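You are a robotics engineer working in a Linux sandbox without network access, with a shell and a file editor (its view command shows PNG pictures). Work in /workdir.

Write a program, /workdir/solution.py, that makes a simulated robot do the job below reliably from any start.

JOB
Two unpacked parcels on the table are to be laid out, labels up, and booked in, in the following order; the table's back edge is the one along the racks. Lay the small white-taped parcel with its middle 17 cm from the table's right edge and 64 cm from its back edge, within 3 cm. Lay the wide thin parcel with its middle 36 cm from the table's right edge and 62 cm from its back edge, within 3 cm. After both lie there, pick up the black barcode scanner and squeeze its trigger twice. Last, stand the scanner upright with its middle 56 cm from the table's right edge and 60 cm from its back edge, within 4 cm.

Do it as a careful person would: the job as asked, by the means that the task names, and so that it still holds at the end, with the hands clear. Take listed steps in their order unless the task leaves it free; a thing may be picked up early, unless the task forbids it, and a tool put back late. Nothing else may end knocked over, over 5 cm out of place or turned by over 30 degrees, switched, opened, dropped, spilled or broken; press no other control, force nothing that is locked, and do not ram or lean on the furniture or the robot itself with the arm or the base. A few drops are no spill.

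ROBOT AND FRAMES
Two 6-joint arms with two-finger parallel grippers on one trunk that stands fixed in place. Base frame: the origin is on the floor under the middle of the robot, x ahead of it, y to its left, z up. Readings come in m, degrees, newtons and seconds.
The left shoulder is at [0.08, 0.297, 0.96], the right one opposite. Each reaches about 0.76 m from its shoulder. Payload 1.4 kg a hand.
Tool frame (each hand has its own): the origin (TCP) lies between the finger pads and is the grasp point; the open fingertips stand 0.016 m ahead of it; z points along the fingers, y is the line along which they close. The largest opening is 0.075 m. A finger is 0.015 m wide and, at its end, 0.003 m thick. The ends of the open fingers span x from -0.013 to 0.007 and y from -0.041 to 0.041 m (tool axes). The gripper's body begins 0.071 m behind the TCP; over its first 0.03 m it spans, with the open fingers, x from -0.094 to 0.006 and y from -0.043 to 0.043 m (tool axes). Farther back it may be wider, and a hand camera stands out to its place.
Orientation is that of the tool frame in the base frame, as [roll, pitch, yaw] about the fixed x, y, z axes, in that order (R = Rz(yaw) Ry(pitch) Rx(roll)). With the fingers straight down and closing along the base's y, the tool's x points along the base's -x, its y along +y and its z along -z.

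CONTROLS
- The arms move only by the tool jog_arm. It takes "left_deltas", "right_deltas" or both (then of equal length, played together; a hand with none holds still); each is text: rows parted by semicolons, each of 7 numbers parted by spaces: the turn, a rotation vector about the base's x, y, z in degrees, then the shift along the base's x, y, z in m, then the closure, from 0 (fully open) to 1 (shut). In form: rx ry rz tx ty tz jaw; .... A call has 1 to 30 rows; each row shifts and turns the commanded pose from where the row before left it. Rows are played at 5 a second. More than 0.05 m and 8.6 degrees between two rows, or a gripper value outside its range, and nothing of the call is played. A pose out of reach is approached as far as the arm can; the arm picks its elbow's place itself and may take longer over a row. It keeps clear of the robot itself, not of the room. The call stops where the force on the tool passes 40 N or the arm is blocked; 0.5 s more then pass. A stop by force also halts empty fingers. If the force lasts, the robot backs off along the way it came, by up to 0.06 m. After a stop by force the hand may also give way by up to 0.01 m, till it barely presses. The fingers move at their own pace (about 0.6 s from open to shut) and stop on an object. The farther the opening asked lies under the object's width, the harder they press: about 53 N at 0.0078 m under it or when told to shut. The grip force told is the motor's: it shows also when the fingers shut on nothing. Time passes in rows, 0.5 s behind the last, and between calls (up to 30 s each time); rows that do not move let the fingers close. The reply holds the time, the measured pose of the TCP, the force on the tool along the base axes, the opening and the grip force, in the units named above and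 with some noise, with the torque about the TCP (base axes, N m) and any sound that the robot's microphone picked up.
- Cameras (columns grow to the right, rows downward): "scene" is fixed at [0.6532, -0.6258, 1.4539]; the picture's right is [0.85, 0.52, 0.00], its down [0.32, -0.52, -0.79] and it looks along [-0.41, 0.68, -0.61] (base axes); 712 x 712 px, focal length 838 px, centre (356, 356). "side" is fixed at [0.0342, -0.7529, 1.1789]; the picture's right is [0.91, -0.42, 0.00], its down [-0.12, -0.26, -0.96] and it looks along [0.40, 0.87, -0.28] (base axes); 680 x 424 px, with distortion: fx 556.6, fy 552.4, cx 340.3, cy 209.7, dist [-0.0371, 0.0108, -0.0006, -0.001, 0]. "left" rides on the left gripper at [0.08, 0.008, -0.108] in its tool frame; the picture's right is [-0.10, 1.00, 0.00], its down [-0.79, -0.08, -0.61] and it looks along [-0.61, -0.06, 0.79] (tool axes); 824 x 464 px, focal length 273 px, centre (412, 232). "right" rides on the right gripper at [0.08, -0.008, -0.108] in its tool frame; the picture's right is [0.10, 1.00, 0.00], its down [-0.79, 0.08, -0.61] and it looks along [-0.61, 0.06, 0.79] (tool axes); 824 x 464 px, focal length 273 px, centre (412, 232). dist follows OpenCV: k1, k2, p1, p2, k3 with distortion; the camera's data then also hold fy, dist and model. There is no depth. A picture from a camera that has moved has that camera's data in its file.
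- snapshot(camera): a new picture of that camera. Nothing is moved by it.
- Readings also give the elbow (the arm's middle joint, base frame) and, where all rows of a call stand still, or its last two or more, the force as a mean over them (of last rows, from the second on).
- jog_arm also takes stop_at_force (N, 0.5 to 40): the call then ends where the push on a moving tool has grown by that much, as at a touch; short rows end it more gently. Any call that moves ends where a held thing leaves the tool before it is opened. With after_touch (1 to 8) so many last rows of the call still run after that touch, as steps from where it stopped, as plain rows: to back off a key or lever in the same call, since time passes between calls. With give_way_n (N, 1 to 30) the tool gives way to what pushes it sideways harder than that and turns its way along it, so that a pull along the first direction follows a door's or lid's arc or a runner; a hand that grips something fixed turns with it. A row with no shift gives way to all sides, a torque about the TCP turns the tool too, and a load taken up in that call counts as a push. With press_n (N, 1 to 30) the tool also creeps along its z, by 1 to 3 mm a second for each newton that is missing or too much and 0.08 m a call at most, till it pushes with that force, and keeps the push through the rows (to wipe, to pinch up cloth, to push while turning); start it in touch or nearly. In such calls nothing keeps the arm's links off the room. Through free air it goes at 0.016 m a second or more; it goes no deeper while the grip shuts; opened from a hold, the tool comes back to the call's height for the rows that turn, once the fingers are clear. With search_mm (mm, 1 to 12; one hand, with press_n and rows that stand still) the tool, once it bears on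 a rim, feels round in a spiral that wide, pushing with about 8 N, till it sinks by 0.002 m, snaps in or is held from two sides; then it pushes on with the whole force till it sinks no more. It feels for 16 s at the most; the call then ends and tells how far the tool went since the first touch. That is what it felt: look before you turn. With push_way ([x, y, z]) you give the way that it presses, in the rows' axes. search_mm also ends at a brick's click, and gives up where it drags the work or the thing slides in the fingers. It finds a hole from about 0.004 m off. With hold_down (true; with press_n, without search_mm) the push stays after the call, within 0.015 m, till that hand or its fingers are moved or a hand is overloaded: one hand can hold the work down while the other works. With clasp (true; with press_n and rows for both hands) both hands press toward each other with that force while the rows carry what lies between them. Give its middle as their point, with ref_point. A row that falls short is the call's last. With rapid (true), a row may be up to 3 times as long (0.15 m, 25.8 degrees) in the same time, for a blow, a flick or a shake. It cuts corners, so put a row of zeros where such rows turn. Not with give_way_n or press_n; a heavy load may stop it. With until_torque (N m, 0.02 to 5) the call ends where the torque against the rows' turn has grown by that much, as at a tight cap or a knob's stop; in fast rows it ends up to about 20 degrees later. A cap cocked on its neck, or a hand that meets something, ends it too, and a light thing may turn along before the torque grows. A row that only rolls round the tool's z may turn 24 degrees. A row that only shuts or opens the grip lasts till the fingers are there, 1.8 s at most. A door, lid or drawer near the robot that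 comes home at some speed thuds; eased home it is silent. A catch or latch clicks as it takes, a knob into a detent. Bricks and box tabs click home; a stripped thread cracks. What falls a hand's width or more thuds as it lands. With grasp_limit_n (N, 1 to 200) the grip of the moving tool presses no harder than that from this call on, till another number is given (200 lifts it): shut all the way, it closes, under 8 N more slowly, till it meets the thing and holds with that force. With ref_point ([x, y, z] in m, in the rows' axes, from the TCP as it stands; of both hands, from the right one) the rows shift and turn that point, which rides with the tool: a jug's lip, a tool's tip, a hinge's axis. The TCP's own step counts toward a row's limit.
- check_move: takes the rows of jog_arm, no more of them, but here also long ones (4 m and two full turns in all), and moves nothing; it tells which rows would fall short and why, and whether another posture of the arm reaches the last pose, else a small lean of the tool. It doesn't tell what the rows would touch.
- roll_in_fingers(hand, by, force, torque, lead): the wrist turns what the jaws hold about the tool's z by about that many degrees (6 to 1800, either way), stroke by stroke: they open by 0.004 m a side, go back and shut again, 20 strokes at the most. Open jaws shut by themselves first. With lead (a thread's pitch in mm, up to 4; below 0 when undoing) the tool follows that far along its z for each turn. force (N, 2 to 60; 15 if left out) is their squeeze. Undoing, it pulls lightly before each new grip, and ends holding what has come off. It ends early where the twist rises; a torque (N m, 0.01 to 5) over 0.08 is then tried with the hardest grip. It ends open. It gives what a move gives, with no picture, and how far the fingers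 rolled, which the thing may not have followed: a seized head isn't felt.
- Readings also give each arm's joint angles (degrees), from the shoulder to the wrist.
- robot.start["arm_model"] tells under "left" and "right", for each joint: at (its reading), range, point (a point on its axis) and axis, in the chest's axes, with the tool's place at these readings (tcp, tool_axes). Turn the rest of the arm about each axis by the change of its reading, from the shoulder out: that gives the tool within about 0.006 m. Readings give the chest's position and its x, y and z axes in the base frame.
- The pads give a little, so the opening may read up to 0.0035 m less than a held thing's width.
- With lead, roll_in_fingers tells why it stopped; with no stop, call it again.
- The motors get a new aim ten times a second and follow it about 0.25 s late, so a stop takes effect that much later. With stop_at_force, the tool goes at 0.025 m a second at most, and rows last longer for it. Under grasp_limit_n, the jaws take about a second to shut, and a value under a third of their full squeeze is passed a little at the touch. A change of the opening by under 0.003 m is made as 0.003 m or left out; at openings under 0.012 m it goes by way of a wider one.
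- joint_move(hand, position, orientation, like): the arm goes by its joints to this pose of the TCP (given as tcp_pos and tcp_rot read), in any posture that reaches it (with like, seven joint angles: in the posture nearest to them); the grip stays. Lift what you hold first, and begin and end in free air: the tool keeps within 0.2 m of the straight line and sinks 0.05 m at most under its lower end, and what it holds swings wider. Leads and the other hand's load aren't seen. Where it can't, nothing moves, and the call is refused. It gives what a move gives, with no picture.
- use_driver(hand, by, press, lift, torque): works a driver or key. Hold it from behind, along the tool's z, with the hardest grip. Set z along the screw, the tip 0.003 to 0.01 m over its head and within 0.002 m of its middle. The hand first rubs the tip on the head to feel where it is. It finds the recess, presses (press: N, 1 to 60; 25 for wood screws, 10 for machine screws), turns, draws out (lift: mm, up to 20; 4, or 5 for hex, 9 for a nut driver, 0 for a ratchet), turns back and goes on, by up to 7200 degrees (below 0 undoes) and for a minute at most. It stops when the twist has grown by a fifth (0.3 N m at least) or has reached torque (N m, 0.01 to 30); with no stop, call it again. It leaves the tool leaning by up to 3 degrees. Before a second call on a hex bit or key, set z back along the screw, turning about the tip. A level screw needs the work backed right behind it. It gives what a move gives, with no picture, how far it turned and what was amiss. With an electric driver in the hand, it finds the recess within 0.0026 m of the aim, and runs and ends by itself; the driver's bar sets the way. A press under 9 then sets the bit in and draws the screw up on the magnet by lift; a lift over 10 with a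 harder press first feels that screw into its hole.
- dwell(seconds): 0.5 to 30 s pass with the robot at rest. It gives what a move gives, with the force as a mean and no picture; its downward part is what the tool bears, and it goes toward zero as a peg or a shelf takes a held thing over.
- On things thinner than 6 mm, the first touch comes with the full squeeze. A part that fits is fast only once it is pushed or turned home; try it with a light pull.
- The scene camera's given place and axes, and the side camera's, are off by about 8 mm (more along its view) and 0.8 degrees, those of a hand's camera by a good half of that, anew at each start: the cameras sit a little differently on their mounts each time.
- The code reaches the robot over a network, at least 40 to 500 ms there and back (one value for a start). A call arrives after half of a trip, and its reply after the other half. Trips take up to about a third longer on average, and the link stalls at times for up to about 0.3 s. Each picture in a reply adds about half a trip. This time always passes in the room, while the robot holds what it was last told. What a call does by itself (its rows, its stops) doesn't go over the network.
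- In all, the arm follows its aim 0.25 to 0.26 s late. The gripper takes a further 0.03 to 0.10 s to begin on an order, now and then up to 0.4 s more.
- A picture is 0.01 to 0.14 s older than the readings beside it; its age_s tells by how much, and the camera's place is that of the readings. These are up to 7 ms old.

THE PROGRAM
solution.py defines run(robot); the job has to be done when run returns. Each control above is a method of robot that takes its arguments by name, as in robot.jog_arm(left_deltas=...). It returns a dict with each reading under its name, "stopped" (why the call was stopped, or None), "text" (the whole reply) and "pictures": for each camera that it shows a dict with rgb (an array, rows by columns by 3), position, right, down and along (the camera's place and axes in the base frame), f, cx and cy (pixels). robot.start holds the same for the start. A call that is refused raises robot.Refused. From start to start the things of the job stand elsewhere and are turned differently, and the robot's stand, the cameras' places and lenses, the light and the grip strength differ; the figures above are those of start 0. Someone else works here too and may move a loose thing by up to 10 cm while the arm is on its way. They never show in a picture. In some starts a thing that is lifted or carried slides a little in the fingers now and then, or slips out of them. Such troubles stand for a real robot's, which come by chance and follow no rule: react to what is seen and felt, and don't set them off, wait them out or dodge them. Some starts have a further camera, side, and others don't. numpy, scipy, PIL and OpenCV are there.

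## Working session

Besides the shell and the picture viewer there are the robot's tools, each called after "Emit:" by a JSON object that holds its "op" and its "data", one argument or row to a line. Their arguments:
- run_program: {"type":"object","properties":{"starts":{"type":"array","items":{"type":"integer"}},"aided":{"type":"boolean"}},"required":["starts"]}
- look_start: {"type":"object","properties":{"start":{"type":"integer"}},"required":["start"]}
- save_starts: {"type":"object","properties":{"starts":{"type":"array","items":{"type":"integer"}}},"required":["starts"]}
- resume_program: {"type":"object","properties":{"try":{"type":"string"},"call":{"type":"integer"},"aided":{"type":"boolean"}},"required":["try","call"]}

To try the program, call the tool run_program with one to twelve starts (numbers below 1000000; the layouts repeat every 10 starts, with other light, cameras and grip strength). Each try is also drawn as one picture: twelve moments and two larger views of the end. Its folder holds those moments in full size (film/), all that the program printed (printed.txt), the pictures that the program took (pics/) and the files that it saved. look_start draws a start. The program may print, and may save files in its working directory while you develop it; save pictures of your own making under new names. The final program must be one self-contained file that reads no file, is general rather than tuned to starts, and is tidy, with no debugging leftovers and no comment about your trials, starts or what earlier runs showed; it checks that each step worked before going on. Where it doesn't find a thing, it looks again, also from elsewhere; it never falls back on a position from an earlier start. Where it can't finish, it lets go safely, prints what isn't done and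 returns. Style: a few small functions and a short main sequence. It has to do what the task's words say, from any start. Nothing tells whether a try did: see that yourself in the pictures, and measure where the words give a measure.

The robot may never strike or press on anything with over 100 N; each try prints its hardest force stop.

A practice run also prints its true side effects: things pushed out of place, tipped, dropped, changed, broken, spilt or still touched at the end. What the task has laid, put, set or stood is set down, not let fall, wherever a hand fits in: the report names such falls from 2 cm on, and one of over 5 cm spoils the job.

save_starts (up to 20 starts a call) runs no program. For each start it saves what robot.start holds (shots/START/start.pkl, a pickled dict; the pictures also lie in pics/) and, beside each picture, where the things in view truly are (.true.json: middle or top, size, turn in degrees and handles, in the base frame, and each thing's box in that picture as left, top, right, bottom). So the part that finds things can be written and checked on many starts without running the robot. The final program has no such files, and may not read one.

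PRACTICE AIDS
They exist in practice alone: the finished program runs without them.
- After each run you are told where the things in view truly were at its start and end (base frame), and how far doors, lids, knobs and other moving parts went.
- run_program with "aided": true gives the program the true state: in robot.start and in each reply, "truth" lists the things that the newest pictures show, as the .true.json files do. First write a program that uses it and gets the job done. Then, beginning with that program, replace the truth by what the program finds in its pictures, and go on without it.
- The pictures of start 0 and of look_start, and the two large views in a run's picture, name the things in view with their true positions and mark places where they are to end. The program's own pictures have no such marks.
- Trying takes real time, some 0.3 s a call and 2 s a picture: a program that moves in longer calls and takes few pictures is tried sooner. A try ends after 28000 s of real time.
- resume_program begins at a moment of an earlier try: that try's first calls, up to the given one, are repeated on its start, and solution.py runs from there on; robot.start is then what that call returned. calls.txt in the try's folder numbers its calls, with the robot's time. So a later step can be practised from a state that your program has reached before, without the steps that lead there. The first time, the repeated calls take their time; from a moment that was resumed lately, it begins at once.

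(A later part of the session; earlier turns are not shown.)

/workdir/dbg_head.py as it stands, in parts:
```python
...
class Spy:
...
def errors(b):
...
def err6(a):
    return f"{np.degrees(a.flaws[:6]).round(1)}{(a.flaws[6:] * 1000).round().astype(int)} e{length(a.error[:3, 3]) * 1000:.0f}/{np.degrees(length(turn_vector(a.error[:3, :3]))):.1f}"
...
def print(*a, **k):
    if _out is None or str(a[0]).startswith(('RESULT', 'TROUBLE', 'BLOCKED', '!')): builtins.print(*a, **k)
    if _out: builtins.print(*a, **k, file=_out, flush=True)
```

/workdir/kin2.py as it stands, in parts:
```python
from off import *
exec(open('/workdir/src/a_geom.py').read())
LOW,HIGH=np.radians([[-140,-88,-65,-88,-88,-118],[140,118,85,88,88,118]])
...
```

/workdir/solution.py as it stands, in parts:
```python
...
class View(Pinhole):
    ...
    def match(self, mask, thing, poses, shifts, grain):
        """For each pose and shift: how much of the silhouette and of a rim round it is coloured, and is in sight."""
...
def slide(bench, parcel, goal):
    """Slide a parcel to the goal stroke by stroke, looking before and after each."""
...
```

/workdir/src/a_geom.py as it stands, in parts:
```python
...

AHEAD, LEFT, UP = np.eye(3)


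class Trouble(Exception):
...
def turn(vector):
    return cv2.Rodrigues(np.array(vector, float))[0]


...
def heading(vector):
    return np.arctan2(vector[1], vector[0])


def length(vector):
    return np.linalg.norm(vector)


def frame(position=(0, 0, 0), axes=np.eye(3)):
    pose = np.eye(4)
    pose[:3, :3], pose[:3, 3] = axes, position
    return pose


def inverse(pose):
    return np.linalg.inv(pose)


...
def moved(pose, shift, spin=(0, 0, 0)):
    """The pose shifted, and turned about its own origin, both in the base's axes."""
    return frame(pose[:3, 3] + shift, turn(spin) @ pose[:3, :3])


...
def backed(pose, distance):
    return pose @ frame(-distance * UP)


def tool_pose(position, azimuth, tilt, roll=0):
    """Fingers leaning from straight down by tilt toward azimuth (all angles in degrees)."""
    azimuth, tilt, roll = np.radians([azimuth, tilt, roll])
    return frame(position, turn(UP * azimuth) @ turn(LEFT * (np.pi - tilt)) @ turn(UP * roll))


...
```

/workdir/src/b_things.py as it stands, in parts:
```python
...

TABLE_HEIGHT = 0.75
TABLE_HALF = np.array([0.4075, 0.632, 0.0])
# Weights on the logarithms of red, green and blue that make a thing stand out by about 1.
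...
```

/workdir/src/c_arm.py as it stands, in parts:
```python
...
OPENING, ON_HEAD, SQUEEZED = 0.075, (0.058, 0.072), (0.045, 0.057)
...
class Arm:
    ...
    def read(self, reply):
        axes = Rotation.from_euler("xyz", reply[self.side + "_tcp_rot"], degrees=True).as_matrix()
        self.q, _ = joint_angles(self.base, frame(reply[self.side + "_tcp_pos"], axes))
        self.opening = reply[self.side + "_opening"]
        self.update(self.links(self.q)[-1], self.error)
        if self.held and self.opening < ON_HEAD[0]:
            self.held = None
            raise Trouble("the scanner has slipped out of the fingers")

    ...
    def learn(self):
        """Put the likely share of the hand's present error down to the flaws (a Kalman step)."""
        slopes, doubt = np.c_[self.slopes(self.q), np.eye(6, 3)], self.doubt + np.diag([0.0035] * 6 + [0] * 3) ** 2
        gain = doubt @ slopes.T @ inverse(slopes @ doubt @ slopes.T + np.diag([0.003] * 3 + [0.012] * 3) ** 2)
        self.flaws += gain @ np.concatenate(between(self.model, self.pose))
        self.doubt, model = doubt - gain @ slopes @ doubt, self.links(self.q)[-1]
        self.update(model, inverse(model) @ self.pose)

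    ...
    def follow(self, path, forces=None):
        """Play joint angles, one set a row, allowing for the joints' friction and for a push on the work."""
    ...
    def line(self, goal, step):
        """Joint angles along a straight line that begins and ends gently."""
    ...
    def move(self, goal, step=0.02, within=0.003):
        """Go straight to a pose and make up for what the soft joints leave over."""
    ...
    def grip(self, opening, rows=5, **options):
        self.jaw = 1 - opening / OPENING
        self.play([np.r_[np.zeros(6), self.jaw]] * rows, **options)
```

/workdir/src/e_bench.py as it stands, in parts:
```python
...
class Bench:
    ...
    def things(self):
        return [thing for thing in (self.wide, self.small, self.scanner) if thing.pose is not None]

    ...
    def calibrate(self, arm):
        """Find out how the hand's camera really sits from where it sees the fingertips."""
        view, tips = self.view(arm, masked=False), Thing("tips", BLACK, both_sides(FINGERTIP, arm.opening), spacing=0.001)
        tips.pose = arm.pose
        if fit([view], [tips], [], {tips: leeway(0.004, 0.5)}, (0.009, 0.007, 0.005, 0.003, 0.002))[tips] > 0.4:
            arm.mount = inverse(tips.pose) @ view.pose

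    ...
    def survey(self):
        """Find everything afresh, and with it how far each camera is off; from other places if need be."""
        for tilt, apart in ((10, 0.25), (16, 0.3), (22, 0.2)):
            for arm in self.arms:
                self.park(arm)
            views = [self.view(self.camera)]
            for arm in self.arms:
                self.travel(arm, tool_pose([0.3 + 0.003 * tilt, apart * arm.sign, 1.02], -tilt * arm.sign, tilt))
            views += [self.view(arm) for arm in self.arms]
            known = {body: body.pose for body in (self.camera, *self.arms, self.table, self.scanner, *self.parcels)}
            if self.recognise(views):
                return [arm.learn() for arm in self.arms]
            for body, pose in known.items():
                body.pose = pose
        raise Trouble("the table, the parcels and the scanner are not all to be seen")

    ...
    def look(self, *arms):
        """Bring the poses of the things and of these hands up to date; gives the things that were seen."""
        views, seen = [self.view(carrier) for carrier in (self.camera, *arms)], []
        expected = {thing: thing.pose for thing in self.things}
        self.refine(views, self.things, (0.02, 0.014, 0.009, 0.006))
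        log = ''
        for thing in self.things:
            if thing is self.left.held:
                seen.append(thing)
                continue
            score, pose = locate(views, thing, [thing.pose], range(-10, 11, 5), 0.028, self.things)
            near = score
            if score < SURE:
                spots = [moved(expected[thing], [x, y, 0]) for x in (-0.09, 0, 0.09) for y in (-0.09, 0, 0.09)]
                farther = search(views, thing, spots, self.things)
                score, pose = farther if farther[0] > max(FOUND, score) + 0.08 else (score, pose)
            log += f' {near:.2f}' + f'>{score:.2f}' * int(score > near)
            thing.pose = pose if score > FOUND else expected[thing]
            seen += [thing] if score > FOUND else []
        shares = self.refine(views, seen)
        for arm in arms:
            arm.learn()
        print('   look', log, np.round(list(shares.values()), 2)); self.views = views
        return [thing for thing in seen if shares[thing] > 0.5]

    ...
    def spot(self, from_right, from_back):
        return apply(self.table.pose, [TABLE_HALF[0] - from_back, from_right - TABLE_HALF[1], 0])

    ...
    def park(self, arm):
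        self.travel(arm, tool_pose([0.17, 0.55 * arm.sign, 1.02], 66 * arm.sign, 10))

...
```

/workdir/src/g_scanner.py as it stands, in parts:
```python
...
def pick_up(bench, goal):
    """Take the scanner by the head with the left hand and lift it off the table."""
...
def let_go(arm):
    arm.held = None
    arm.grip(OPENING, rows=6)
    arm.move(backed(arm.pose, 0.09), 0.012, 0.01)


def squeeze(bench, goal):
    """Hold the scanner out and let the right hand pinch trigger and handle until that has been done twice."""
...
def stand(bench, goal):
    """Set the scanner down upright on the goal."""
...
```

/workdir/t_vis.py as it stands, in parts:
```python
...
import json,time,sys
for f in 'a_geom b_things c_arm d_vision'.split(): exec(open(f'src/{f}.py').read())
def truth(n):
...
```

```bash
cd /workdir && cat src/f_slide.py src/g_scanner.py src/h_main.py
```

```text
# ---------------------------------------------------------------- sliding things

TIP, FRICTION = np.array([0.001, 0, 0.016]), 0.55


def next_leg(bench, thing, goal):
    """The shift that starts the thing on the shortest way of two straight legs that rubs against nothing."""
    start, body = thing.place * [1, 1, 0], apply(thing.pose, thing.points)
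    way = goal * [1, 1, 0] - start

    def gap(shift):
        return min(other.distance(body + shift) for other in bench.things if other is not thing)

    def free(first, last):
        return all(gap(first + share * (last - first)) > needed for share in np.linspace(0, 1, 9))

    needed, steps = min(0.02, gap(0) - 0.002, gap(way) - 0.002), np.arange(-0.24, 0.25, 0.02)
    if gap(way) < 0:
        raise Trouble(f"something stands where the {thing.name} is to go")
    corners = [way] + [np.array([x, y, 0]) for x in steps for y in steps if np.hypot(x, y) > 0.015]
    for corner in sorted(corners, key=lambda corner: length(corner) + 1.01 * length(way - corner)):
        x, y, _ = apply(inverse(bench.table.pose), start + corner) + TABLE_HALF
        if 0.07 < x < 0.33 and y > 0.1 and free(0, corner) and free(corner, way):
            return corner
    raise Trouble(f"there is no free way for the {thing.name}")


def bearing_points(parcel, way):
    """Points on the parcel's top, from behind its middle to as far ahead as is safe against tipping it over."""
    half = parcel.parts[0].max(0)
    foremost = half - FRICTION * half[2] - 0.028
    return apply(parcel.pose, half[2] * UP + way @ parcel.pose[:3, :3] * np.linspace([-0.022] * 3, foremost, 3))


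def strokes(bench, arms, points, shift, tilts, rolls):
    """The ways in which shut fingertips might bear on one of the points, best the first, and draw it along."""
    for arm, point, tilt, roll, aside in itertools.product(arms, points, tilts, rolls, (0, -20, 20, -40, 40)):
        pose = tool_pose(point, np.degrees(heading(point + shift / 2 - arm.base)) + aside, tilt, roll) @ frame(-TIP)
        merit = 3 * (arm is bench.busy) - 0.25 * tilt - 0.05 * abs(aside) - 0.03 * abs(roll) - 50 * length(point - points[0])
        yield merit, [(arm, each) for each in (pose, moved(pose, shift), hover(pose), hover(moved(pose, shift)))]


def hover(pose):
    return backed(moved(pose, 0.03 * UP), 0.05)


def draw(arm, pose, shift, push):
    """Press down at a pose, move along the table with the friction allowed for, ease off and lift."""
    arm.move(moved(pose, 0.01 * UP), 0.015, 0.004)
    touch = arm.line(moved(pose, -0.004 * UP), 0.004)
    slopes, way = arm.slopes(arm.q)[:3], shift / length(shift)
    push = min(push, 0.082 / length(slopes @ ((0.65 * way - UP) @ slopes / STIFFNESS)))
    down, along = -push * UP, FRICTION * (push + 1.5) * way
    print('   push', round(push, 1))
    shares = np.r_[np.zeros(len(touch)), 0.04, 0.1, 0.2, 0.35, 0.5, 0.7, 0.85, 1]
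    if arm.follow(touch + touch[-1:] * 8, shares[:, None] * down):
        path = arm.line(moved(arm.pose, shift), 0.02)
        if arm.follow([arm.q] * 3 + path, [down + along * min(k / 3, 1) for k in range(1, len(path) + 4)]):
            arm.follow([arm.q] * 8, [share * down + share ** 2 * along for share in np.linspace(1, 0, 9)[1:]])
    arm.move(moved(arm.pose, 0.025 * UP), within=0.01)


def slide(bench, parcel, goal):
    """Slide a parcel to the goal stroke by stroke, looking before and after each."""
    slack = 0.005
    for _ in range(12):
        if length((goal - parcel.place)[:2]) < 0.014:
            return
        before, leg = parcel.place, next_leg(bench, parcel, goal)
        way = leg / length(leg)
        shift = way * min(1.03 * length(leg) + slack, 0.16)
        choices = strokes(bench, bench.arms, bearing_points(parcel, way), shift, (22, 30, 38), (0, -45, 45, -90, 90))
        arm, pose = bench.choose(choices, ignore=[parcel])
        if arm is None:
            raise Trouble(f"no hand can get at the {parcel.name}")
        bench.take(arm, opening=0)
        bench.travel(arm, hover(pose))
        if bench.sight(parcel, arm) and length(parcel.place - before) < 0.01:
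            print('STROKE', parcel.name[:5], arm.side, shift[:2], np.degrees(arm.q).round(), err6(arm))
            draw(arm, moved(pose, parcel.place - before), shift, 8)
            arm.move(hover(moved(pose, shift)), within=0.01)
            parcel.pose = moved(parcel.pose, 0.95 * shift)
            bench.sight(parcel, arm)
            slack = slack + 0.008 if length(parcel.place - before) < 0.3 * length(shift) else 0.005
            print('   moved', (parcel.place - before)[:2], errors(bench))
    raise Trouble(f"the {parcel.name} does not come to its place")


# ---------------------------------------------------------------- the scanner

HEEL, TRIGGER = np.array([-0.046, 0, 0.003]), np.array([0.013, 0, 0.121])
LIFT = 0.06


def head_grasp(tilt):
    """A hand's pose on the head, in the scanner's frame: from behind, or from in front if the tilt is below 0."""
    return tool_pose([0.02, 0, 0.17], 180 * (tilt < 0), abs(tilt))


def stances(bench, hold, goal):
    """The ways in which the left hand, holding the scanner like this, might bring it upright over the goal."""
    for yaw in np.radians(range(0, 360, 10)):
        pose = frame(goal + 0.03 * UP, turn(UP * yaw)) @ frame(-bench.scanner.middle * [1, 1, 0]) @ hold
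        yield 0.1 * bench.left.margin(pose), [(bench.left, each) for each in (pose, backed(pose, 0.05))]


def grasps(bench, goal):
    """The ways in which the left hand might take the head so that it can also put the scanner down."""
    for tilt in (-54, -46, -38, -30, 30, 38, 46, 54):
        pose = bench.scanner.pose @ head_grasp(tilt)
        _, last = max(stances(bench, head_grasp(tilt), goal), key=lambda choice: choice[0])
        first = [(bench.left, each) for each in (pose, backed(pose, 0.09), moved(pose, LIFT * UP))]
        yield -0.1 * abs(abs(tilt) - 40), first + last


def pinches(bench, pose, rolls):
    """The ways in which the right hand, upside down, might take trigger and handle between its fingers."""
    side = np.sign(pose[:3, 1] @ LEFT)
    for tilt, roll in itertools.product((74, 80, 86), rolls):
        hand = pose @ tool_pose(TRIGGER + 0.004 * side * LEFT, 90 * side, tilt, roll)
        yield -0.2 * np.hypot(tilt - 80, roll - 180), [(bench.right, hand), (bench.right, backed(hand, 0.09))]


def meetings(bench, hold, goal):
    """The ways in which the left hand might hold the scanner out to the right one, low over the table."""
    for x, y, yaw, lean, pitch in itertools.product((-0.14, -0.11, -0.08), (-0.04, -0.01), range(6, 39, 8), (8, 16), (0, 10, 20)):
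        axes = Rotation.from_euler("yxz", [-pitch, -lean, yaw], degrees=True).as_matrix() @ turn(UP * np.pi * (hold[0, 2] < 0))
        pose = frame(goal + [x, y, LIFT + TRIGGER[2]], axes) @ frame(-TRIGGER)
        for merit, stages in pinches(bench, pose, [180]):
            yield merit + 20 * x - 0.1 * np.hypot(lean, pitch), [(bench.left, pose @ hold), *stages]


def approach(bench, arm, hold, distances):
    """Close in along the fingers on a pose given in the scanner's frame, for as long as the scanner stays put."""
    scanner = bench.scanner
    for distance in distances:
        before = scanner.place
        if not bench.sight(scanner, arm):
            return False
        print('   near', arm.side, distance, inverse(scanner.pose @ hold)[:3] @ arm.pose[:, 3], err6(arm), errors(bench))
        if length(scanner.place - before) > 0.02 or arm.margin(scanner.pose @ hold) < 0:
            arm.move(backed(arm.pose, 0.03), within=0.01)
            return False
        arm.move(backed(scanner.pose @ hold, distance), 0.012, 0.002)
    return True


def swing_round(bench):
    """Draw the scanner's heel sideways, which swings it round for the hand."""
    arm, scanner = bench.left, bench.scanner
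    bench.take(arm, opening=0)
    before, heel, side = scanner.pose, apply(scanner.pose, HEEL), scanner.pose[:3, 1]
    shift = 0.08 * side * np.sign(side @ (arm.base - heel))
    if apply(inverse(bench.table.pose), heel + shift)[0] + TABLE_HALF[0] < 0.06:
        shift = -shift
    _, pose = bench.choose(strokes(bench, [arm], [heel + 0.02 * UP], shift, (30, 38, 46), (-90, -70, 70, 90)), least=0.007)
    if pose is None:
        raise Trouble("no hand can get at the scanner")
    bench.travel(arm, backed(pose, 0.16))
    if approach(bench, arm, inverse(before) @ pose, [0.08, 0.03, 0]):
        print('SWING', shift, np.degrees(arm.q).round(), err6(arm), errors(bench))
        draw(arm, moved(scanner.pose @ inverse(before) @ pose, -0.02 * UP), shift, 5)
        arm.move(backed(arm.pose, 0.11), within=0.01)
        scanner.pose = moved(scanner.pose, 0.7 * shift)
        bench.sight(scanner, arm)
        print('   swung', np.degrees(between(before, scanner.pose)[1][2]), between(before, scanner.pose)[0], errors(bench))


def pick_up(bench, goal):
    """Take the scanner by the head with the left hand and lift it off the table."""
    arm, scanner = bench.left, bench.scanner
    for _ in range(8):
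        _, pose = bench.choose(grasps(bench, goal), ignore=[scanner])
        if pose is None:
            swing_round(bench)
            continue
        hold = inverse(scanner.pose) @ pose
        bench.take(arm, OPENING)
        bench.travel(arm, backed(pose, 0.09))
        if approach(bench, arm, hold, [0.045, 0]):
            print('GRASP', np.degrees(arm.q).round(), err6(arm), errors(bench))
            arm.grip(0, rows=8, grasp_limit_n=200)
            print('   opening', arm.opening)
            if ON_HEAD[0] < arm.opening < ON_HEAD[1]:
                arm.held = scanner
                return arm.move(moved(arm.pose, LIFT * UP), 0.012, 0.005)
            let_go(arm)
    raise Trouble("the scanner cannot be picked up")


def let_go(arm):
    arm.held = None
    arm.grip(OPENING, rows=6)
    arm.move(backed(arm.pose, 0.09), 0.012, 0.01)


def squeeze(bench, goal):
    """Hold the scanner out and let the right hand pinch trigger and handle until that has been done twice."""
    left, right, scanner = bench.left, bench.right, bench.scanner
    bench.look(left)
    print('LIFTED', inverse(scanner.pose)[:3] @ left.pose[:, 3], errors(bench))
    _, pose = bench.choose(meetings(bench, inverse(scanner.pose) @ left.pose, goal), ignore=[scanner])
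    if pose is None:
        raise Trouble("the hands cannot meet at the scanner")
    bench.travel(left, pose)
    right.grip(OPENING)
    for _ in range(4):
        bench.look(left)
        print('MEET', inverse(scanner.pose)[:3] @ left.pose[:, 3], errors(bench))
        _, pose = bench.choose(pinches(bench, scanner.pose, (172, 180, 188)), ignore=[scanner])
        if pose is None:
            raise Trouble("the right hand cannot reach the trigger")
        bench.travel(right, backed(pose, 0.09))
        if approach(bench, right, inverse(scanner.pose) @ pose, [0.045, 0]):
            while bench.squeezes < 2 and pinch(right):
                bench.squeezes += 1
            right.move(backed(right.pose, 0.09), 0.015, 0.01)
        if bench.squeezes == 2:
            return bench.park(right)
    raise Trouble("the trigger cannot be squeezed")


def pinch(arm):
    """Shut and open the fingers once; gives whether they stopped on handle and trigger, with the trigger in."""
    arm.grip(0.03, rows=7, grasp_limit_n=15)
    width = arm.opening
    print('PINCH', arm.opening, np.degrees(arm.q).round())
    arm.grip(OPENING)
    return SQUEEZED[0] < width < SQUEEZED[1]


def stand(bench, goal):
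    """Set the scanner down upright on the goal."""
    arm, scanner = bench.left, bench.scanner
    for _ in range(2):
        bench.look(arm)
        print('STAND', inverse(scanner.pose)[:3] @ arm.pose[:, 3], errors(bench))
        _, pose = bench.choose(stances(bench, inverse(scanner.pose) @ arm.pose, goal))
        if pose is None:
            raise Trouble("the left hand cannot stand the scanner on its place")
        bench.travel(arm, pose)
    arm.move(moved(pose, -0.02 * UP), 0.01)
    touch = arm.line(moved(pose, -0.034 * UP), 0.004)
    arm.follow(touch + touch[-1:] * 4, np.r_[np.zeros(len(touch)), 1, 2, 3, 3][:, None] * -UP)
    print('DOWN', scanner.pose[:3, 3], errors(bench))
    let_go(arm)


# ---------------------------------------------------------------- the job

SMALL_PLACE, WIDE_PLACE, SCANNER_PLACE = (0.17, 0.64), (0.36, 0.62), (0.56, 0.60)


def is_at(bench, thing, place, within):
    return thing.pose is not None and length((bench.spot(*place) - thing.place)[:2]) < within


def open_steps(bench):
    done = {"lay the small parcel": is_at(bench, bench.small, SMALL_PLACE, 0.02),
            "lay the wide parcel": is_at(bench, bench.wide, WIDE_PLACE, 0.02),
            "squeeze the trigger twice": bench.squeezes == 2,
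            "stand the scanner on its place": is_at(bench, bench.scanner, SCANNER_PLACE, 0.028)}
    return [step for step in done if not done[step]]


def work(bench):
    """Do the open steps in their order."""
    for parcel, place in ((bench.small, SMALL_PLACE), (bench.wide, WIDE_PLACE)):
        if not is_at(bench, parcel, place, 0.02):
            slide(bench, parcel, bench.spot(*place))
    if open_steps(bench) and not open_steps(bench)[0].startswith("lay"):
        goal = bench.spot(*SCANNER_PLACE)
        pick_up(bench, goal)
        if bench.squeezes < 2:
            squeeze(bench, goal)
        stand(bench, goal)


def withdraw(bench):
    """After a trouble: get the hands away from the things, and set down what is held."""
    for arm in (bench.right, bench.left):
        if arm.held:
            stand(bench, bench.spot(*SCANNER_PLACE))
        elif not arm.parked:
            arm.move(backed(arm.pose, 0.05), within=0.01)
        bench.park(arm)


def run(robot):
    bench = Bench(robot)
    for arm in bench.arms:
        arm.move(moved(arm.pose, UP * (1.02 - arm.pose[2, 3])), within=0.01)
        bench.park(arm)
        bench.calibrate(arm)
    for _ in range(6):
        try:
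            bench.survey()
            if not open_steps(bench):
                break
            work(bench)
        except Trouble as trouble:
            print("TROUBLE", trouble)
            withdraw(bench)
    for arm in bench.arms:
        bench.park(arm)
    print("RESULT", open_steps(bench))
```

```bash
cd /workdir && cat dbg_head.py x7.py x6.py; ls; ls runs 2>/dev/null | tail -3
```

```text
import pickle, time
np.set_printoptions(precision=4, suppress=True, linewidth=200)
NAMES = {'wide': 'thin flat parcel', 'small': 'slim white-taped parcel', 'scanner': 'barcode scanner', 'table': 'sorting table'}
class Spy:
    def __init__(s, robot):
        s._r = robot; s.start = robot.start; s.Refused = robot.Refused; s.T = {}; s.log = []; s.last = robot.start; s.n = 0; s.note(robot.start)
    def note(s, rep):
        s.T.update({o['name']: o for o in rep.get('truth', [])})
    def __getattr__(s, name):
        def call(**k):
            rep = getattr(s._r, name)(**k); s.note(rep); s.n += 1
            if name == 'snapshot': s.log.append((s.n, k['camera'], rep['pictures'][k['camera']], {a: b for a, b in s.last.items() if a not in ('pictures', 'arm_model')}, dict(s.T)))
            else: s.last = rep
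            return rep
        return call
def errors(b):
    T = b.robot.T; out = []
    for k, nm in NAMES.items():
        th = getattr(b, k)
        if nm not in T or th.pose is None: continue
        o = T[nm]; e = (np.degrees(heading(th.pose[:3, 0])) - (o['yaw'] - 90 if k in ('scanner', 'table') else o['yaw']) + 180) % 360 - 180
        if k != 'scanner': e = (e + 90) % 180 - 90
        out.append(f"{k} {((th.place[:2] - o['centre'][:2]) * 1000).round().astype(int)} {e:.1f}")
    return ' | '.join(out)
def err6(a):
    return f"{np.degrees(a.flaws[:6]).round(1)}{(a.flaws[6:] * 1000).round().astype(int)} e{length(a.error[:3, 3]) * 1000:.0f}/{np.degrees(length(turn_vector(a.error[:3, :3]))):.1f}"
def overlay(b, views, name, things=None):
    ims = []
    for v in views:
        im = np.uint8(np.clip(np.exp(v.logs) - 10, 0, 255))[:, :, ::-1].copy()
        im[cv2.morphologyEx(np.uint8(v.arms), cv2.MORPH_GRADIENT, np.ones((2, 2))) > 0] = (255, 200, 0)
        for th in things or [b.table, *b.things]:
            if th.pose is None: continue
            for u in v.pixels(v.outline(th)[0]):
                if np.abs(u).max() < 2000: cv2.circle(im, tuple(np.int32(u.round())), 1, (0, 0, 255), -1)
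        ims.append(cv2.resize(im, None, fx=464 / im.shape[0], fy=464 / im.shape[0], interpolation=cv2.INTER_AREA))
    cv2.imwrite(name, np.hstack(ims))
import builtins
_out = open('full.txt', 'w') if 'Fake' not in globals() else None
def print(*a, **k):
    if _out is None or str(a[0]).startswith(('RESULT', 'TROUBLE', 'BLOCKED', '!')): builtins.print(*a, **k)
    if _out: builtins.print(*a, **k, file=_out, flush=True)
_run=run
def run(robot):
    robot=Spy(robot)
    try: _run(robot)
    except Trouble as e: print('TROUBLE out',e)
    finally: pickle.dump(robot.log,open('log.pkl','wb'))
_run=run
def run(robot):
    robot=Spy(robot);old=Arm.grip;seen=[]
    def grip(self,opening,*a,**k):
        old(self,opening,*a,**k)
        if self.side=='right' and self.other.held and not self.parked:
            robot._r.snapshot(camera='right');robot.note(robot._r.snapshot(camera='right'));seen.append(robot.T['barcode scanner trigger'].get('now'))
    Arm.grip=grip
    try: _run(robot)
    except Trouble as e: print('TROUBLE out',e)
    finally:
        pickle.dump(robot.log,open('log.pkl','wb'));print('! trigger',seen)
dbg_head.py
dev.py
exp1.py
exp2.py
exp3.py
exp4.py
exp5.py
exp6.py
explib.py
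feas.py
feas2.py
fit0.py
full.txt
kin.py
kin2.py
m1.pkl
m1.py
m2.py
meet.py
mk.sh
mont.py
mv.py
off.py
pics
runs
shots
sim.py
solution.py
src
st.py
start0
t_all.py
t_blk.py
t_crop.py
t_edge.py
t_feat.py
t_fing.py
t_fing2.py
t_fing3.py
t_g.py
t_g2.py
t_g3.py
t_g4.py
t_g5.py
t_kal.py
t_meet.py
t_rep.py
t_slide.py
t_sv.py
t_true.py
t_vis.py
view
x1.py
x2.py
x3.py
x4.py
x5.py
x6.py
x7.py
020_start37
020_start38
020_start39
```

```bash
cd /workdir && cp -r src src_v020 && python3 - <<'EOF'
import re
def edit(path, pairs):
    s = open(path).read()
    for a, b in pairs:
        assert s.count(a) == 1, (path, a, s.count(a))
        s = s.replace(a, b)
    open(path, 'w').write(s)
def strip(path):
    out = []
    for l in open(path).read().split('\n'):
        if re.match(r"\s*print\(['\"]", l) or re.match(r"\s*log ?\+?= ", l) or l.strip() == 'near = score': continue
        out.append(l)
    open(path, 'w').write('\n'.join(out))
for f in 'c_arm e_bench f_slide g_scanner'.split(): strip(f'src/{f}.py')
edit('src/a_geom.py', [('''def tool_pose(''', '''def upright(pose):
    """The pose of a thing that has been put straight down on the table from there."""
    return frame([*pose[:2, 3], TABLE_HEIGHT], turn(UP * heading(pose[:3, 0])))


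def tool_pose('''), ('AHEAD, LEFT, UP = np.eye(3)\n', 'AHEAD, LEFT, UP = np.eye(3)\nTABLE_HEIGHT = 0.75\n')])
edit('src/b_things.py', [('TABLE_HEIGHT = 0.75\n', '')])
edit('src/c_arm.py', [('''            self.held = None
            raise''', '''            self.held.pose, self.held = upright(self.held.pose), None
            raise''')])
edit('src/e_bench.py', [('''                return [arm.learn() for arm in self.arms]
''', '''                for arm in self.arms:
                    arm.learn()
                return
''')])
edit('src/g_scanner.py', [('''    arm.grip(0.03, rows=7, grasp_limit_n=15)
    width = arm.opening
    arm.grip(OPENING)
    return SQUEEZED[0] < width < SQUEEZED[1]
''', '''    try:
        arm.grip(0.03, rows=7, grasp_limit_n=15)
        return SQUEEZED[0] < arm.opening < SQUEEZED[1]
    finally:
        arm.grip(OPENING)
'''), ('''    """Set the scanner down upright on the goal."""''', '''    """Carry the scanner over the goal and set it down there."""'''),
('''    arm.move(moved(pose, -0.02 * UP), 0.01)
    touch = arm.line(moved(pose, -0.034 * UP), 0.004)
    arm.follow(touch + touch[-1:] * 4, np.r_[np.zeros(len(touch)), 1, 2, 3, 3][:, None] * -UP)
    let_go(arm)
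''', '''    set_down(arm)


def set_down(arm):
    """Lower what the hand holds, upright, until the table bears it, and let go."""
    pose = upright(arm.held.pose) @ inverse(arm.held.pose) @ arm.pose
    arm.move(moved(pose, 0.01 * UP), 0.01)
    touch = arm.line(moved(pose, -0.004 * UP), 0.004)
    arm.follow(touch + touch[-1:] * 4, np.r_[np.zeros(len(touch)), 1, 2, 3, 3][:, None] * -UP)
    let_go(arm)
''')])
open('src/h_main.py', 'w').write('''

# ---------------------------------------------------------------- the job

SMALL_PLACE, WIDE_PLACE, SCANNER_PLACE = (0.17, 0.64), (0.36, 0.62), (0.56, 0.60)
ATTEMPTS = 5


def is_at(bench, thing, place, within=0.02):
    return thing.pose is not None and length((bench.spot(*place) - thing.place)[:2]) < within


def open_steps(bench):
    done = {"lay the small parcel": is_at(bench, bench.small, SMALL_PLACE),
            "lay the wide parcel": is_at(bench, bench.wide, WIDE_PLACE),
            "squeeze the trigger twice": bench.squeezes == 2,
            "stand the scanner on its place": is_at(bench, bench.scanner, SCANNER_PLACE, 0.028)}
    return [step for step in done if not done[step]]


def prepare(bench):
    for arm in bench.arms:
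        arm.move(moved(arm.pose, UP * (1.02 - arm.pose[2, 3])), within=0.01)
        bench.park(arm)
        bench.calibrate(arm)


def work(bench):
    """Do the open steps in their order."""
    parcels = (bench.small, SMALL_PLACE), (bench.wide, WIDE_PLACE)
    for parcel, place in parcels:
        if not is_at(bench, parcel, place):
            slide(bench, parcel, bench.spot(*place))
    if open_steps(bench) and all(is_at(bench, *each) for each in parcels):
        goal = bench.spot(*SCANNER_PLACE)
        pick_up(bench, goal)
        if bench.squeezes < 2:
            squeeze(bench, goal)
        stand(bench, goal)


def withdraw(bench):
    """Set down what is held and get the hands away from the things."""
    for arm in (bench.right, bench.left):
        if arm.held:
            attempt(stand, bench, bench.spot(*SCANNER_PLACE))
        if arm.held:
            set_down(arm)
        if not arm.parked:
            arm.move(backed(arm.pose, 0.03), within=0.01)
            bench.park(arm)


def attempt(step, bench, *arguments):
    """Run a step; gives whether it went through, and says why if it did not."""
    try:
        step(bench, *arguments)
    except (Trouble, bench.robot.Refused) as trouble:
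        print("Trouble:", trouble)
        return False
    return True


def run(robot):
    bench = Bench(robot)
    attempt(prepare, bench)
    in_view = attempt(Bench.survey, bench)
    for _ in range(ATTEMPTS):
        if in_view and open_steps(bench):
            if not attempt(work, bench):
                attempt(withdraw, bench)
            in_view = attempt(Bench.survey, bench)
    attempt(withdraw, bench)
    missing = open_steps(bench) + ([] if in_view else ["check the result"])
    print("Not done: " + ", ".join(missing) if missing else "The job is done.")
''')
open('x8.py', 'w').write('''
def _wrap(owner, name, after=None, before=None):
    old = owner[name] if isinstance(owner, dict) else getattr(owner, name)
    def new(*a, **k):
        if before: before(*a, **k)
        r = old(*a, **k)
        if after: after(r, *a, **k)
        return r
    new.__name__ = name
    owner.__setitem__(name, new) if isinstance(owner, dict) else setattr(owner, name, new)
_B = []
_G = globals()
_wrap(Bench, '__init__', after=lambda r, b, robot: _B.append(b))
_wrap(Bench, 'recognise', after=lambda r, b, views: print('SURVEY', r, errors(b)))
_wrap(Bench, 'look', after=lambda r, b, *arms: print('   look', [t.name[:5] for t in r], [err6(a) for a in arms], errors(b)))
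_wrap(_G, 'draw', before=lambda arm, pose, shift, push: print('STROKE', arm.side, shift[:2], 'tilt', np.degrees(np.arccos(-pose[2, 2])).round(), np.degrees(arm.q).round(), [t.place[:2] for t in _B[0].things]))
_wrap(_G, 'swing_round', before=lambda b: print('SWING'))
_wrap(_G, 'pick_up', after=lambda r, b, g: print('LIFTED', b.left.opening, np.degrees(b.left.q).round()))
_wrap(_G, 'pinch', after=lambda r, a: print('PINCH', r, np.degrees(a.q).round()))
_wrap(_G, 'set_down', before=lambda a: print('DOWN', a.held.pose[:3, 3], a.held.pose[:3, 2]))
_wrap(Arm, 'play', after=lambda r, a, *x, **k: r or print('BLOCKED', a.side, a.robot.last['stopped'], [l for l in a.robot.last['text'].splitlines() if 'reach' in l]))
_run = run
def run(robot):
    robot = Spy(robot)
    try: _run(robot)
    finally: pickle.dump(robot.log, open('log.pkl', 'wb')); print('calls', robot.n, 'time', robot.last['time'])
''')
edit('dbg_head.py', [("('RESULT', 'TROUBLE', 'BLOCKED', '!')", "('RESULT', 'TROUBLE', 'BLOCKED', '!', 'Trouble', 'Not done', 'The job')")])
EOF
grep -n "print(" src/*.py; ./mk.sh x8.py; python3 -m pyflakes solution.py 2>/dev/null | head
```

```text
src/h_main.py:59:        print("Trouble:", trouble)
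src/h_main.py:75:    print("Not done: " + ", ".join(missing) if missing else "The job is done.")
1111 solution.py
```

Emit:
{"op": "run_program", "data": {
  "starts": [40,43,44,45,47,50,53,54,55,57],
  "aided": true
}}

```text
start 40: the program ran to its end; ended at 328 s after 140 calls; force stops 0; side effects: none; picture: runs/021_start40/film.png
truly, at the start (base frame, m): slim white-taped parcel middle [0.489, 0.018, 0.777], turned 0.0 degrees; sorting table middle [0.674, 0.27, 0.375], turned -90.0 degrees; thin flat parcel middle [0.434, 0.138, 0.772], turned 0.0 degrees; barcode scanner middle [0.449, 0.277, 0.846], turned -79.0 degrees; barcode scanner trigger middle [0.416, 0.27, 0.875], turned to -0.0 degrees (shut 0.0, open 12.0)
truly, at the end (base frame, m): slim white-taped parcel middle [0.451, -0.19, 0.777], turned 0.0 degrees; sorting table middle [0.674, 0.27, 0.375], turned -90.0 degrees; thin flat parcel middle [0.466, 0.004, 0.772], turned -1.0 degrees; barcode scanner middle [0.477, 0.196, 0.846], turned -101.0 degrees; barcode scanner trigger middle [0.444, 0.202, 0.875], turned to -0.0 degrees (shut 0.0, open 12.0)
truly, parts that move: barcode scanner trigger turns from 0 (shut) to 12 (open) degrees: -0 at the start, -0 to 12 on the way, -0 at the end
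The job is done.

start 43: the program ran to its end; ended at 359 s after 167 calls; force stops 0; side effects: none; picture: runs/021_start43/film.png
truly, at the start (base frame, m): slim white-taped parcel middle [0.548, -0.072, 0.777], turned 0.0 degrees; sorting table middle [0.774, 0.22, 0.375], turned -90.0 degrees; thin flat parcel middle [0.46, 0.068, 0.772], turned 0.0 degrees; barcode scanner middle [0.555, 0.222, 0.846], turned -177.0 degrees; barcode scanner trigger middle [0.554, 0.255, 0.875], turned to -0.0 degrees (shut 0.0, open 12.0)
truly, at the end (base frame, m): slim white-taped parcel middle [0.549, -0.237, 0.777], turned 44.0 degrees; sorting table middle [0.774, 0.22, 0.375], turned -90.0 degrees; thin flat parcel middle [0.561, -0.048, 0.772], turned 0.0 degrees; barcode scanner middle [0.578, 0.149, 0.846], turned 70.0 degrees; barcode scanner trigger middle [0.609, 0.137, 0.875], turned to -0.0 degrees (shut 0.0, open 12.0)
truly, parts that move: barcode scanner trigger turns from 0 (shut) to 12 (open) degrees: -0 at the start, -0 to 12 on the way, -0 at the end
The job is done.

start 44: the program ran to its end; ended at 344 s after 151 calls; force stops 0; side effects: none; picture: runs/021_start44/film.png
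truly, at the start (base frame, m): slim white-taped parcel middle [0.342, 0.032, 0.777], turned 0.0 degrees; sorting table middle [0.674, 0.22, 0.375], turned -90.0 degrees; thin flat parcel middle [0.45, 0.159, 0.772], turned 0.0 degrees; barcode scanner middle [0.494, 0.279, 0.846], turned 95.0 degrees; barcode scanner trigger middle [0.527, 0.282, 0.875], turned to -0.0 degrees (shut 0.0, open 12.0)
truly, at the end (base frame, m): slim white-taped parcel middle [0.449, -0.245, 0.777], turned -1.0 degrees; sorting table middle [0.674, 0.22, 0.375], turned -90.0 degrees; thin flat parcel middle [0.47, -0.044, 0.772], turned -1.0 degrees; barcode scanner middle [0.48, 0.146, 0.846], turned 70.0 degrees; barcode scanner trigger middle [0.512, 0.134, 0.875], turned to -0.0 degrees (shut 0.0, open 12.0)
truly, parts that move: barcode scanner trigger turns from 0 (shut) to 12 (open) degrees: -0 at the start, -0 to 12 on the way, -0 at the end
The job is done.

start 45: the program ran to its end; ended at 390 s after 188 calls; force stops 0; side effects: none; picture: runs/021_start45/film.png
truly, at the start (base frame, m): slim white-taped parcel middle [0.456, -0.145, 0.777], turned 0.0 degrees; sorting table middle [0.774, 0.17, 0.375], turned -90.0 degrees; thin flat parcel middle [0.556, 0.11, 0.772], turned 0.0 degrees; barcode scanner middle [0.518, 0.32, 0.846], turned -171.0 degrees; barcode scanner trigger middle [0.513, 0.353, 0.875], turned to -0.0 degrees (shut 0.0, open 12.0)
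truly, at the end (base frame, m): slim white-taped parcel middle [0.548, -0.284, 0.777], turned -1.0 degrees; sorting table middle [0.774, 0.17, 0.375], turned -90.0 degrees; thin flat parcel middle [0.565, -0.109, 0.772], turned -1.0 degrees; barcode scanner middle [0.583, 0.092, 0.846], turned 70.0 degrees; barcode scanner trigger middle [0.615, 0.081, 0.875], turned to -0.0 degrees (shut 0.0, open 12.0)
truly, parts that move: barcode scanner trigger turns from 0 (shut) to 12 (open) degrees: -0 at the start, -0 to 12 on the way, -0 at the end
The job is done.

start 47: the program ran to its end; ended at 303 s after 148 calls; force stops 0; side effects: none; picture: runs/021_start47/film.png
truly, at the start (base frame, m): slim white-taped parcel middle [0.472, 0.011, 0.777], turned 0.0 degrees; sorting table middle [0.724, 0.22, 0.375], turned -90.0 degrees; thin flat parcel middle [0.544, 0.16, 0.772], turned 0.0 degrees; barcode scanner middle [0.504, 0.288, 0.846], turned 86.0 degrees; barcode scanner trigger middle [0.537, 0.285, 0.875], turned to -0.0 degrees (shut 0.0, open 12.0)
truly, at the end (base frame, m): slim white-taped parcel middle [0.503, -0.246, 0.777], turned -2.0 degrees; sorting table middle [0.724, 0.22, 0.375], turned -90.0 degrees; thin flat parcel middle [0.517, -0.043, 0.772], turned 0.0 degrees; barcode scanner middle [0.532, 0.15, 0.846], turned 70.0 degrees; barcode scanner trigger middle [0.563, 0.139, 0.875], turned to -0.0 degrees (shut 0.0, open 12.0)
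truly, parts that move: barcode scanner trigger turns from 0 (shut) to 12 (open) degrees: -0 at the start, -0 to 12 on the way, -0 at the end
The job is done.

start 50: the program ran to its end; ended at 296 s after 141 calls; force stops 0; side effects: none; picture: runs/021_start50/film.png
truly, at the start (base frame, m): slim white-taped parcel middle [0.489, 0.018, 0.777], turned 0.0 degrees; sorting table middle [0.674, 0.27, 0.375], turned -90.0 degrees; thin flat parcel middle [0.434, 0.138, 0.772], turned 0.0 degrees; barcode scanner middle [0.449, 0.277, 0.846], turned -79.0 degrees; barcode scanner trigger middle [0.416, 0.27, 0.875], turned to -0.0 degrees (shut 0.0, open 12.0)
truly, at the end (base frame, m): slim white-taped parcel middle [0.45, -0.191, 0.777], turned -1.0 degrees; sorting table middle [0.674, 0.27, 0.375], turned -90.0 degrees; thin flat parcel middle [0.469, -0.004, 0.772], turned -1.0 degrees; barcode scanner middle [0.483, 0.195, 0.846], turned -101.0 degrees; barcode scanner trigger middle [0.45, 0.201, 0.875], turned to -0.0 degrees (shut 0.0, open 12.0)
truly, parts that move: barcode scanner trigger turns from 0 (shut) to 12 (open) degrees: -0 at the start, -0 to 12 on the way, -0 at the end
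The job is done.

start 53: the program ran to its end; ended at 411 s after 194 calls; force stops 0; side effects: none; picture: runs/021_start53/film.png
truly, at the start (base frame, m): slim white-taped parcel middle [0.548, -0.072, 0.777], turned 0.0 degrees; sorting table middle [0.774, 0.22, 0.375], turned -90.0 degrees; thin flat parcel middle [0.46, 0.068, 0.772], turned 0.0 degrees; barcode scanner middle [0.555, 0.222, 0.846], turned -177.0 degrees; barcode scanner trigger middle [0.554, 0.255, 0.875], turned to -0.0 degrees (shut 0.0, open 12.0)
truly, at the end (base frame, m): slim white-taped parcel middle [0.545, -0.244, 0.777], turned -1.0 degrees; sorting table middle [0.774, 0.22, 0.375], turned -90.0 degrees; thin flat parcel middle [0.564, -0.057, 0.772], turned -1.0 degrees; barcode scanner middle [0.581, 0.142, 0.846], turned -111.0 degrees; barcode scanner trigger middle [0.55, 0.154, 0.875], turned to -0.0 degrees (shut 0.0, open 12.0)
truly, parts that move: barcode scanner trigger turns from 0 (shut) to 12 (open) degrees: -0 at the start, -0 to 12 on the way, -0 at the end
The job is done.

start 54: the program ran to its end; ended at 535 s after 306 calls; force stops 0; side effects: none; picture: runs/021_start54/film.png
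truly, at the start (base frame, m): slim white-taped parcel middle [0.342, 0.032, 0.777], turned 0.0 degrees; sorting table middle [0.674, 0.22, 0.375], turned -90.0 degrees; thin flat parcel middle [0.45, 0.159, 0.772], turned 0.0 degrees; barcode scanner middle [0.494, 0.279, 0.846], turned 95.0 degrees; barcode scanner trigger middle [0.527, 0.282, 0.875], turned to -0.0 degrees (shut 0.0, open 12.0)
truly, at the end (base frame, m): slim white-taped parcel middle [0.45, -0.247, 0.777], turned 1.0 degrees; sorting table middle [0.674, 0.22, 0.375], turned -90.0 degrees; thin flat parcel middle [0.467, -0.054, 0.772], turned -12.0 degrees; barcode scanner middle [0.481, 0.149, 0.846], turned 72.0 degrees; barcode scanner trigger middle [0.513, 0.139, 0.875], turned to -0.0 degrees (shut 0.0, open 12.0)
truly, parts that move: barcode scanner trigger turns from 0 (shut) to 12 (open) degrees: -0 at the start, -0 to 12 on the way, -0 at the end
BLOCKED right stopped in row 16 (right hand): the arm was blocked (hand on something outside); the commanded pose is now the measured one []
Trouble: the trigger cannot be squeezed
BLOCKED right None ['right hand out of reach, approached as far as the arm can: row 3 (row 3: joint 4 at its end (1 is at the shoulder); short by 0.008 m and 0.0 degrees)']
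The job is done.

start 55: the program ran to its end; ended at 488 s after 243 calls; force stops 0; side effects: none; picture: runs/021_start55/film.png
truly, at the start (base frame, m): slim white-taped parcel middle [0.456, -0.145, 0.777], turned 0.0 degrees; sorting table middle [0.774, 0.17, 0.375], turned -90.0 degrees; thin flat parcel middle [0.556, 0.11, 0.772], turned 0.0 degrees; barcode scanner middle [0.518, 0.32, 0.846], turned -171.0 degrees; barcode scanner trigger middle [0.513, 0.353, 0.875], turned to -0.0 degrees (shut 0.0, open 12.0)
truly, at the end (base frame, m): slim white-taped parcel middle [0.549, -0.293, 0.777], turned 0.0 degrees; sorting table middle [0.774, 0.17, 0.375], turned -90.0 degrees; thin flat parcel middle [0.564, -0.105, 0.772], turned 1.0 degrees; barcode scanner middle [0.582, 0.096, 0.846], turned 70.0 degrees; barcode scanner trigger middle [0.614, 0.084, 0.875], turned to -0.0 degrees (shut 0.0, open 12.0)
truly, parts that move: barcode scanner trigger turns from 0 (shut) to 12 (open) degrees: -0 at the start, -0 to 12 on the way, -0 at the end
The job is done.

start 57: the program ran to its end; ended at 325 s after 149 calls; force stops 0; side effects: none; picture: runs/021_start57/film.png
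truly, at the start (base frame, m): slim white-taped parcel middle [0.472, 0.011, 0.777], turned 0.0 degrees; sorting table middle [0.724, 0.22, 0.375], turned -90.0 degrees; thin flat parcel middle [0.544, 0.16, 0.772], turned 0.0 degrees; barcode scanner middle [0.504, 0.288, 0.846], turned 86.0 degrees; barcode scanner trigger middle [0.537, 0.285, 0.875], turned to -0.0 degrees (shut 0.0, open 12.0)
truly, at the end (base frame, m): slim white-taped parcel middle [0.5, -0.242, 0.777], turned -1.0 degrees; sorting table middle [0.724, 0.22, 0.375], turned -90.0 degrees; thin flat parcel middle [0.517, -0.045, 0.772], turned 2.0 degrees; barcode scanner middle [0.53, 0.15, 0.846], turned 69.0 degrees; barcode scanner trigger middle [0.561, 0.138, 0.875], turned to -0.0 degrees (shut 0.0, open 12.0)
truly, parts that move: barcode scanner trigger turns from 0 (shut) to 12 (open) degrees: -0 at the start, -0 to 12 on the way, -0 at the end
The job is done.
```

```bash
cd /workdir && cut -c1-260 runs/021_start54/full.txt | sed -n '1,200p' | awk '/LIFTED/{f=1} f' | head -60
```

```text
LIFTED 0.0657 [-5. 17. -0. 36.  8. -2.]
   look ['wide ', 'small', 'scann'] ['[ 0.2  0.3 -0.4 -0.5 -3.  -5. ][ 5 15 -3] e2/0.6'] wide [0 3] -2.0 | small [-6  3] -1.9 | scanner [11  4] -1.5 | table [ 9 -6] -1.9
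   look ['wide ', 'small', 'scann'] ['[-0.7 -0.   0.3 -0.9 -2.5 -5.6][ 6 20 -2] e3/0.7'] wide [0 3] -2.1 | small [-6  2] -1.9 | scanner [6 6] 1.1 | table [ 9 -6] -1.9
   look ['wide ', 'small', 'scann'] ['[-1.1 -0.   0.3 -1.  -2.3 -5.7][ 6 22 -1] e2/0.8', '[-1.5 -0.4 -0.2 -5.6  0.1 -2.5][-33  13  -3] e3/0.4'] wide [0 2] -2.3 | small [-6  3] -1.9 | scanner [6 5] 1.0 | table [ 9 -6] -1.9
   look ['wide ', 'small', 'scann'] ['[-1.3  0.   0.1 -1.1 -2.3 -5.7][ 5 22  0] e2/0.3', '[-1.7 -0.5 -0.1 -5.7  0.1 -2.6][-33  13  -2] e3/0.3'] wide [0 3] -2.1 | small [-6  3] -1.8 | scanner [7 2] 0.2 | table [ 9 -6] -1.9
PINCH False [ 33.  59. -22.  19.  68. 107.]
   look ['wide ', 'small', 'scann'] ['[-1.5 -0.2  0.5 -1.1 -2.2 -5.7][ 6 23 -1] e3/0.8'] wide [1 2] -2.3 | small [-6  3] -1.8 | scanner [6 7] 1.2 | table [ 9 -6] -1.9
   look ['wide ', 'small', 'scann'] ['[-1.6 -0.2  0.4 -1.1 -2.2 -5.6][ 6 23 -1] e1/0.4', '[-1.7 -0.5 -0.1 -5.7  0.1 -2.6][-34  13  -2] e2/0.2'] wide [0 2] -2.3 | small [-6  3] -1.9 | scanner [7 3] 1.3 | table [ 9 -6] -1.9
   look ['wide ', 'small', 'scann'] ['[-1.6 -0.3  0.3 -1.1 -2.2 -5.6][ 6 23  0] e2/0.1', '[-1.8 -0.5 -0.1 -5.7  0.1 -2.6][-34  13  -2] e2/0.1'] wide [0 3] -2.1 | small [-6  3] -1.8 | scanner [7 2] 0.5 | table [ 9 -6] -1.9
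PINCH False [ 33.  60. -24.  21.  68. 105.]
   look ['wide ', 'small', 'scann'] ['[-1.7 -0.4  0.6 -1.1 -2.1 -5.6][ 7 24 -1] e4/0.5'] wide [1 2] -2.3 | small [-6  3] -1.9 | scanner [6 7] 1.2 | table [ 9 -6] -1.9
   look ['wide ', 'small', 'scann'] ['[-1.8 -0.4  0.5 -1.1 -2.1 -5.5][ 7 24 -1] e1/0.2', '[-1.8 -0.4 -0.1 -5.7  0.1 -2.6][-34  13  -1] e1/0.2'] wide [0 2] -2.3 | small [-6  3] -1.9 | scanner [7 3] 1.3 | table [ 9 -6] -1.9
   look ['wide ', 'small', 'scann'] ['[-1.8 -0.4  0.4 -1.1 -2.1 -5.5][ 7 24 -1] e2/0.1', '[-1.8 -0.5  0.  -5.7  0.1 -2.6][-34  13  -1] e1/0.1'] wide [0 3] -2.1 | small [-6  3] -1.8 | scanner [8 2] 0.7 | table [ 9 -6] -1.9
PINCH False [ 33.  60. -24.  22.  68. 104.]
   look ['wide ', 'small', 'scann'] ['[-1.8 -0.5  0.7 -1.  -2.1 -5.5][ 7 24 -1] e3/0.4'] wide [1 2] -2.3 | small [-6  3] -1.9 | scanner [6 7] 1.2 | table [ 9 -6] -1.9
   look ['wide ', 'small', 'scann'] ['[-1.9 -0.5  0.6 -1.1 -2.1 -5.5][ 7 24 -1] e0/0.2', '[-1.8 -0.5 -0.  -5.7  0.1 -2.7][-34  13  -1] e1/0.1'] wide [0 2] -2.3 | small [-6  3] -1.9 | scanner [7 4] 1.3 | table [ 9 -6] -1.9
   look ['wide ', 'small', 'scann'] ['[-1.7 -0.4  0.5 -1.1 -2.  -5.6][ 7 24 -1] e2/0.8', '[-1.8 -0.4  0.  -5.7  0.1 -2.6][-34  13  -1] e1/0.1'] wide [0 3] -2.0 | small [-6  3] -1.8 | scanner [7 4] 1.1 | table [ 9 -6] -1.9
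PINCH False [ 33.  60. -26.  24.  68. 103.]
Trouble: the trigger cannot be squeezed
   look ['wide ', 'small', 'scann'] ['[-1.7 -0.3  0.6 -1.1 -2.  -5.7][ 7 24 -1] e2/0.4'] wide [0 3] -2.1 | small [-6  2] -1.9 | scanner [6 6] 1.4 | table [ 9 -6] -1.9
   look ['wide ', 'small', 'scann'] ['[-1.5  0.2  0.4 -1.  -2.  -6. ][ 6 25  0] e2/0.7'] wide [0 3] -1.9 | small [-6  2] -1.9 | scanner [7 4] -1.6 | table [ 9 -6] -1.9
DOWN [0.4887 0.1473 0.7804] [-0.0023 -0.0005  1.    ]
SURVEY True wide [-1  4] -2.1 | small [-7  4] -1.8 | scanner [6 2] -1.8 | table [ 9 -4] -1.9
   look ['wide ', 'small', 'scann'] ['[-1.4  0.2  0.4 -1.2 -2.  -6.1][ 6 25  0] e0/0.2'] wide [-1  4] -2.2 | small [-7  4] -2.1 | scanner [6 2] -1.3 | table [ 9 -4] -1.9
   look ['wide ', 'small', 'scann'] ['[-1.4  0.3  0.3 -1.2 -2.  -6.2][ 6 25  0] e1/0.1'] wide [-1  4] -2.2 | small [-7  4] -2.0 | scanner [6 2] -1.4 | table [ 9 -4] -1.9
LIFTED 0.0657 [-22.  20.  -5.  37.   4.   3.]
   look ['wide ', 'small', 'scann'] ['[-1.3  0.3  0.3 -1.1 -2.1 -6.2][ 6 25  0] e1/0.4'] wide [-1  4] -2.0 | small [-7  4] -2.0 | scanner [5 4] -1.5 | table [ 9 -4] -1.9
   look ['wide ', 'small', 'scann'] ['[-1.5  0.3  0.4 -1.1 -2.  -6.2][ 5 25  0] e2/0.5'] wide [-1  4] -2.1 | small [-7  4] -2.0 | scanner [5 7] 1.0 | table [ 9 -4] -1.9
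   look ['wide ', 'small', 'scann'] ['[-1.8  0.4  0.2 -1.1 -2.1 -6. ][ 5 26  0] e2/1.0', '[-1.7 -0.3  0.2 -6.2  0.3 -2.6][-35  13   0] e3/0.5'] wide [-1  3] -2.4 | small [-7  4] -2.0 | scanner [5 4] 1.2 | table [ 9 -4] -1.9
   look ['wide ', 'small', 'scann'] ['[-2.2  0.3 -0.3 -1.1 -2.1 -5.9][ 5 26  0] e4/0.8', '[-2.  -0.6  0.5 -6.4  0.1 -2.7][-35  13   1] e4/1.2'] wide [-1  4] -2.2 | small [-7  4] -1.9 | scanner [7 0] 0.3 | table [ 9 -4] -1.9
PINCH True [ 33.  61. -27.  26.  69. 109.]
PINCH True [ 33.  61. -26.  27.  69. 109.]
   look ['wide ', 'small', 'scann'] ['[-2.   0.4  0.  -1.1 -2.  -5.9][ 5 26  0] e3/0.4'] wide [-1  4] -2.1 | small [-7  4] -2.0 | scanner [5 6] 1.5 | table [ 9 -4] -1.9
   look ['wide ', 'small', 'scann'] ['[-1.7  0.6 -0.1 -0.9 -2.  -6.1][ 5 27  0] e3/0.6'] wide [-1  4] -2.0 | small [-7  4] -2.0 | scanner [5 4] -1.6 | table [ 9 -4] -1.9
DOWN [0.4862 0.1525 0.778 ] [ 0.0039 -0.0049  1.    ]
SURVEY True wide [-2  3] -2.3 | small [-10   3] -2.1 | scanner [5 1] -2.0 | table [ 8 -5] -2.1
BLOCKED right None ['right hand out of reach, approached as far as the arm can: row 3 (row 3: joint 4 at its end (1 is at the shoulder); short by 0.008 m and 0.0 degrees)']
The job is done.
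calls 306 time 534.5
```

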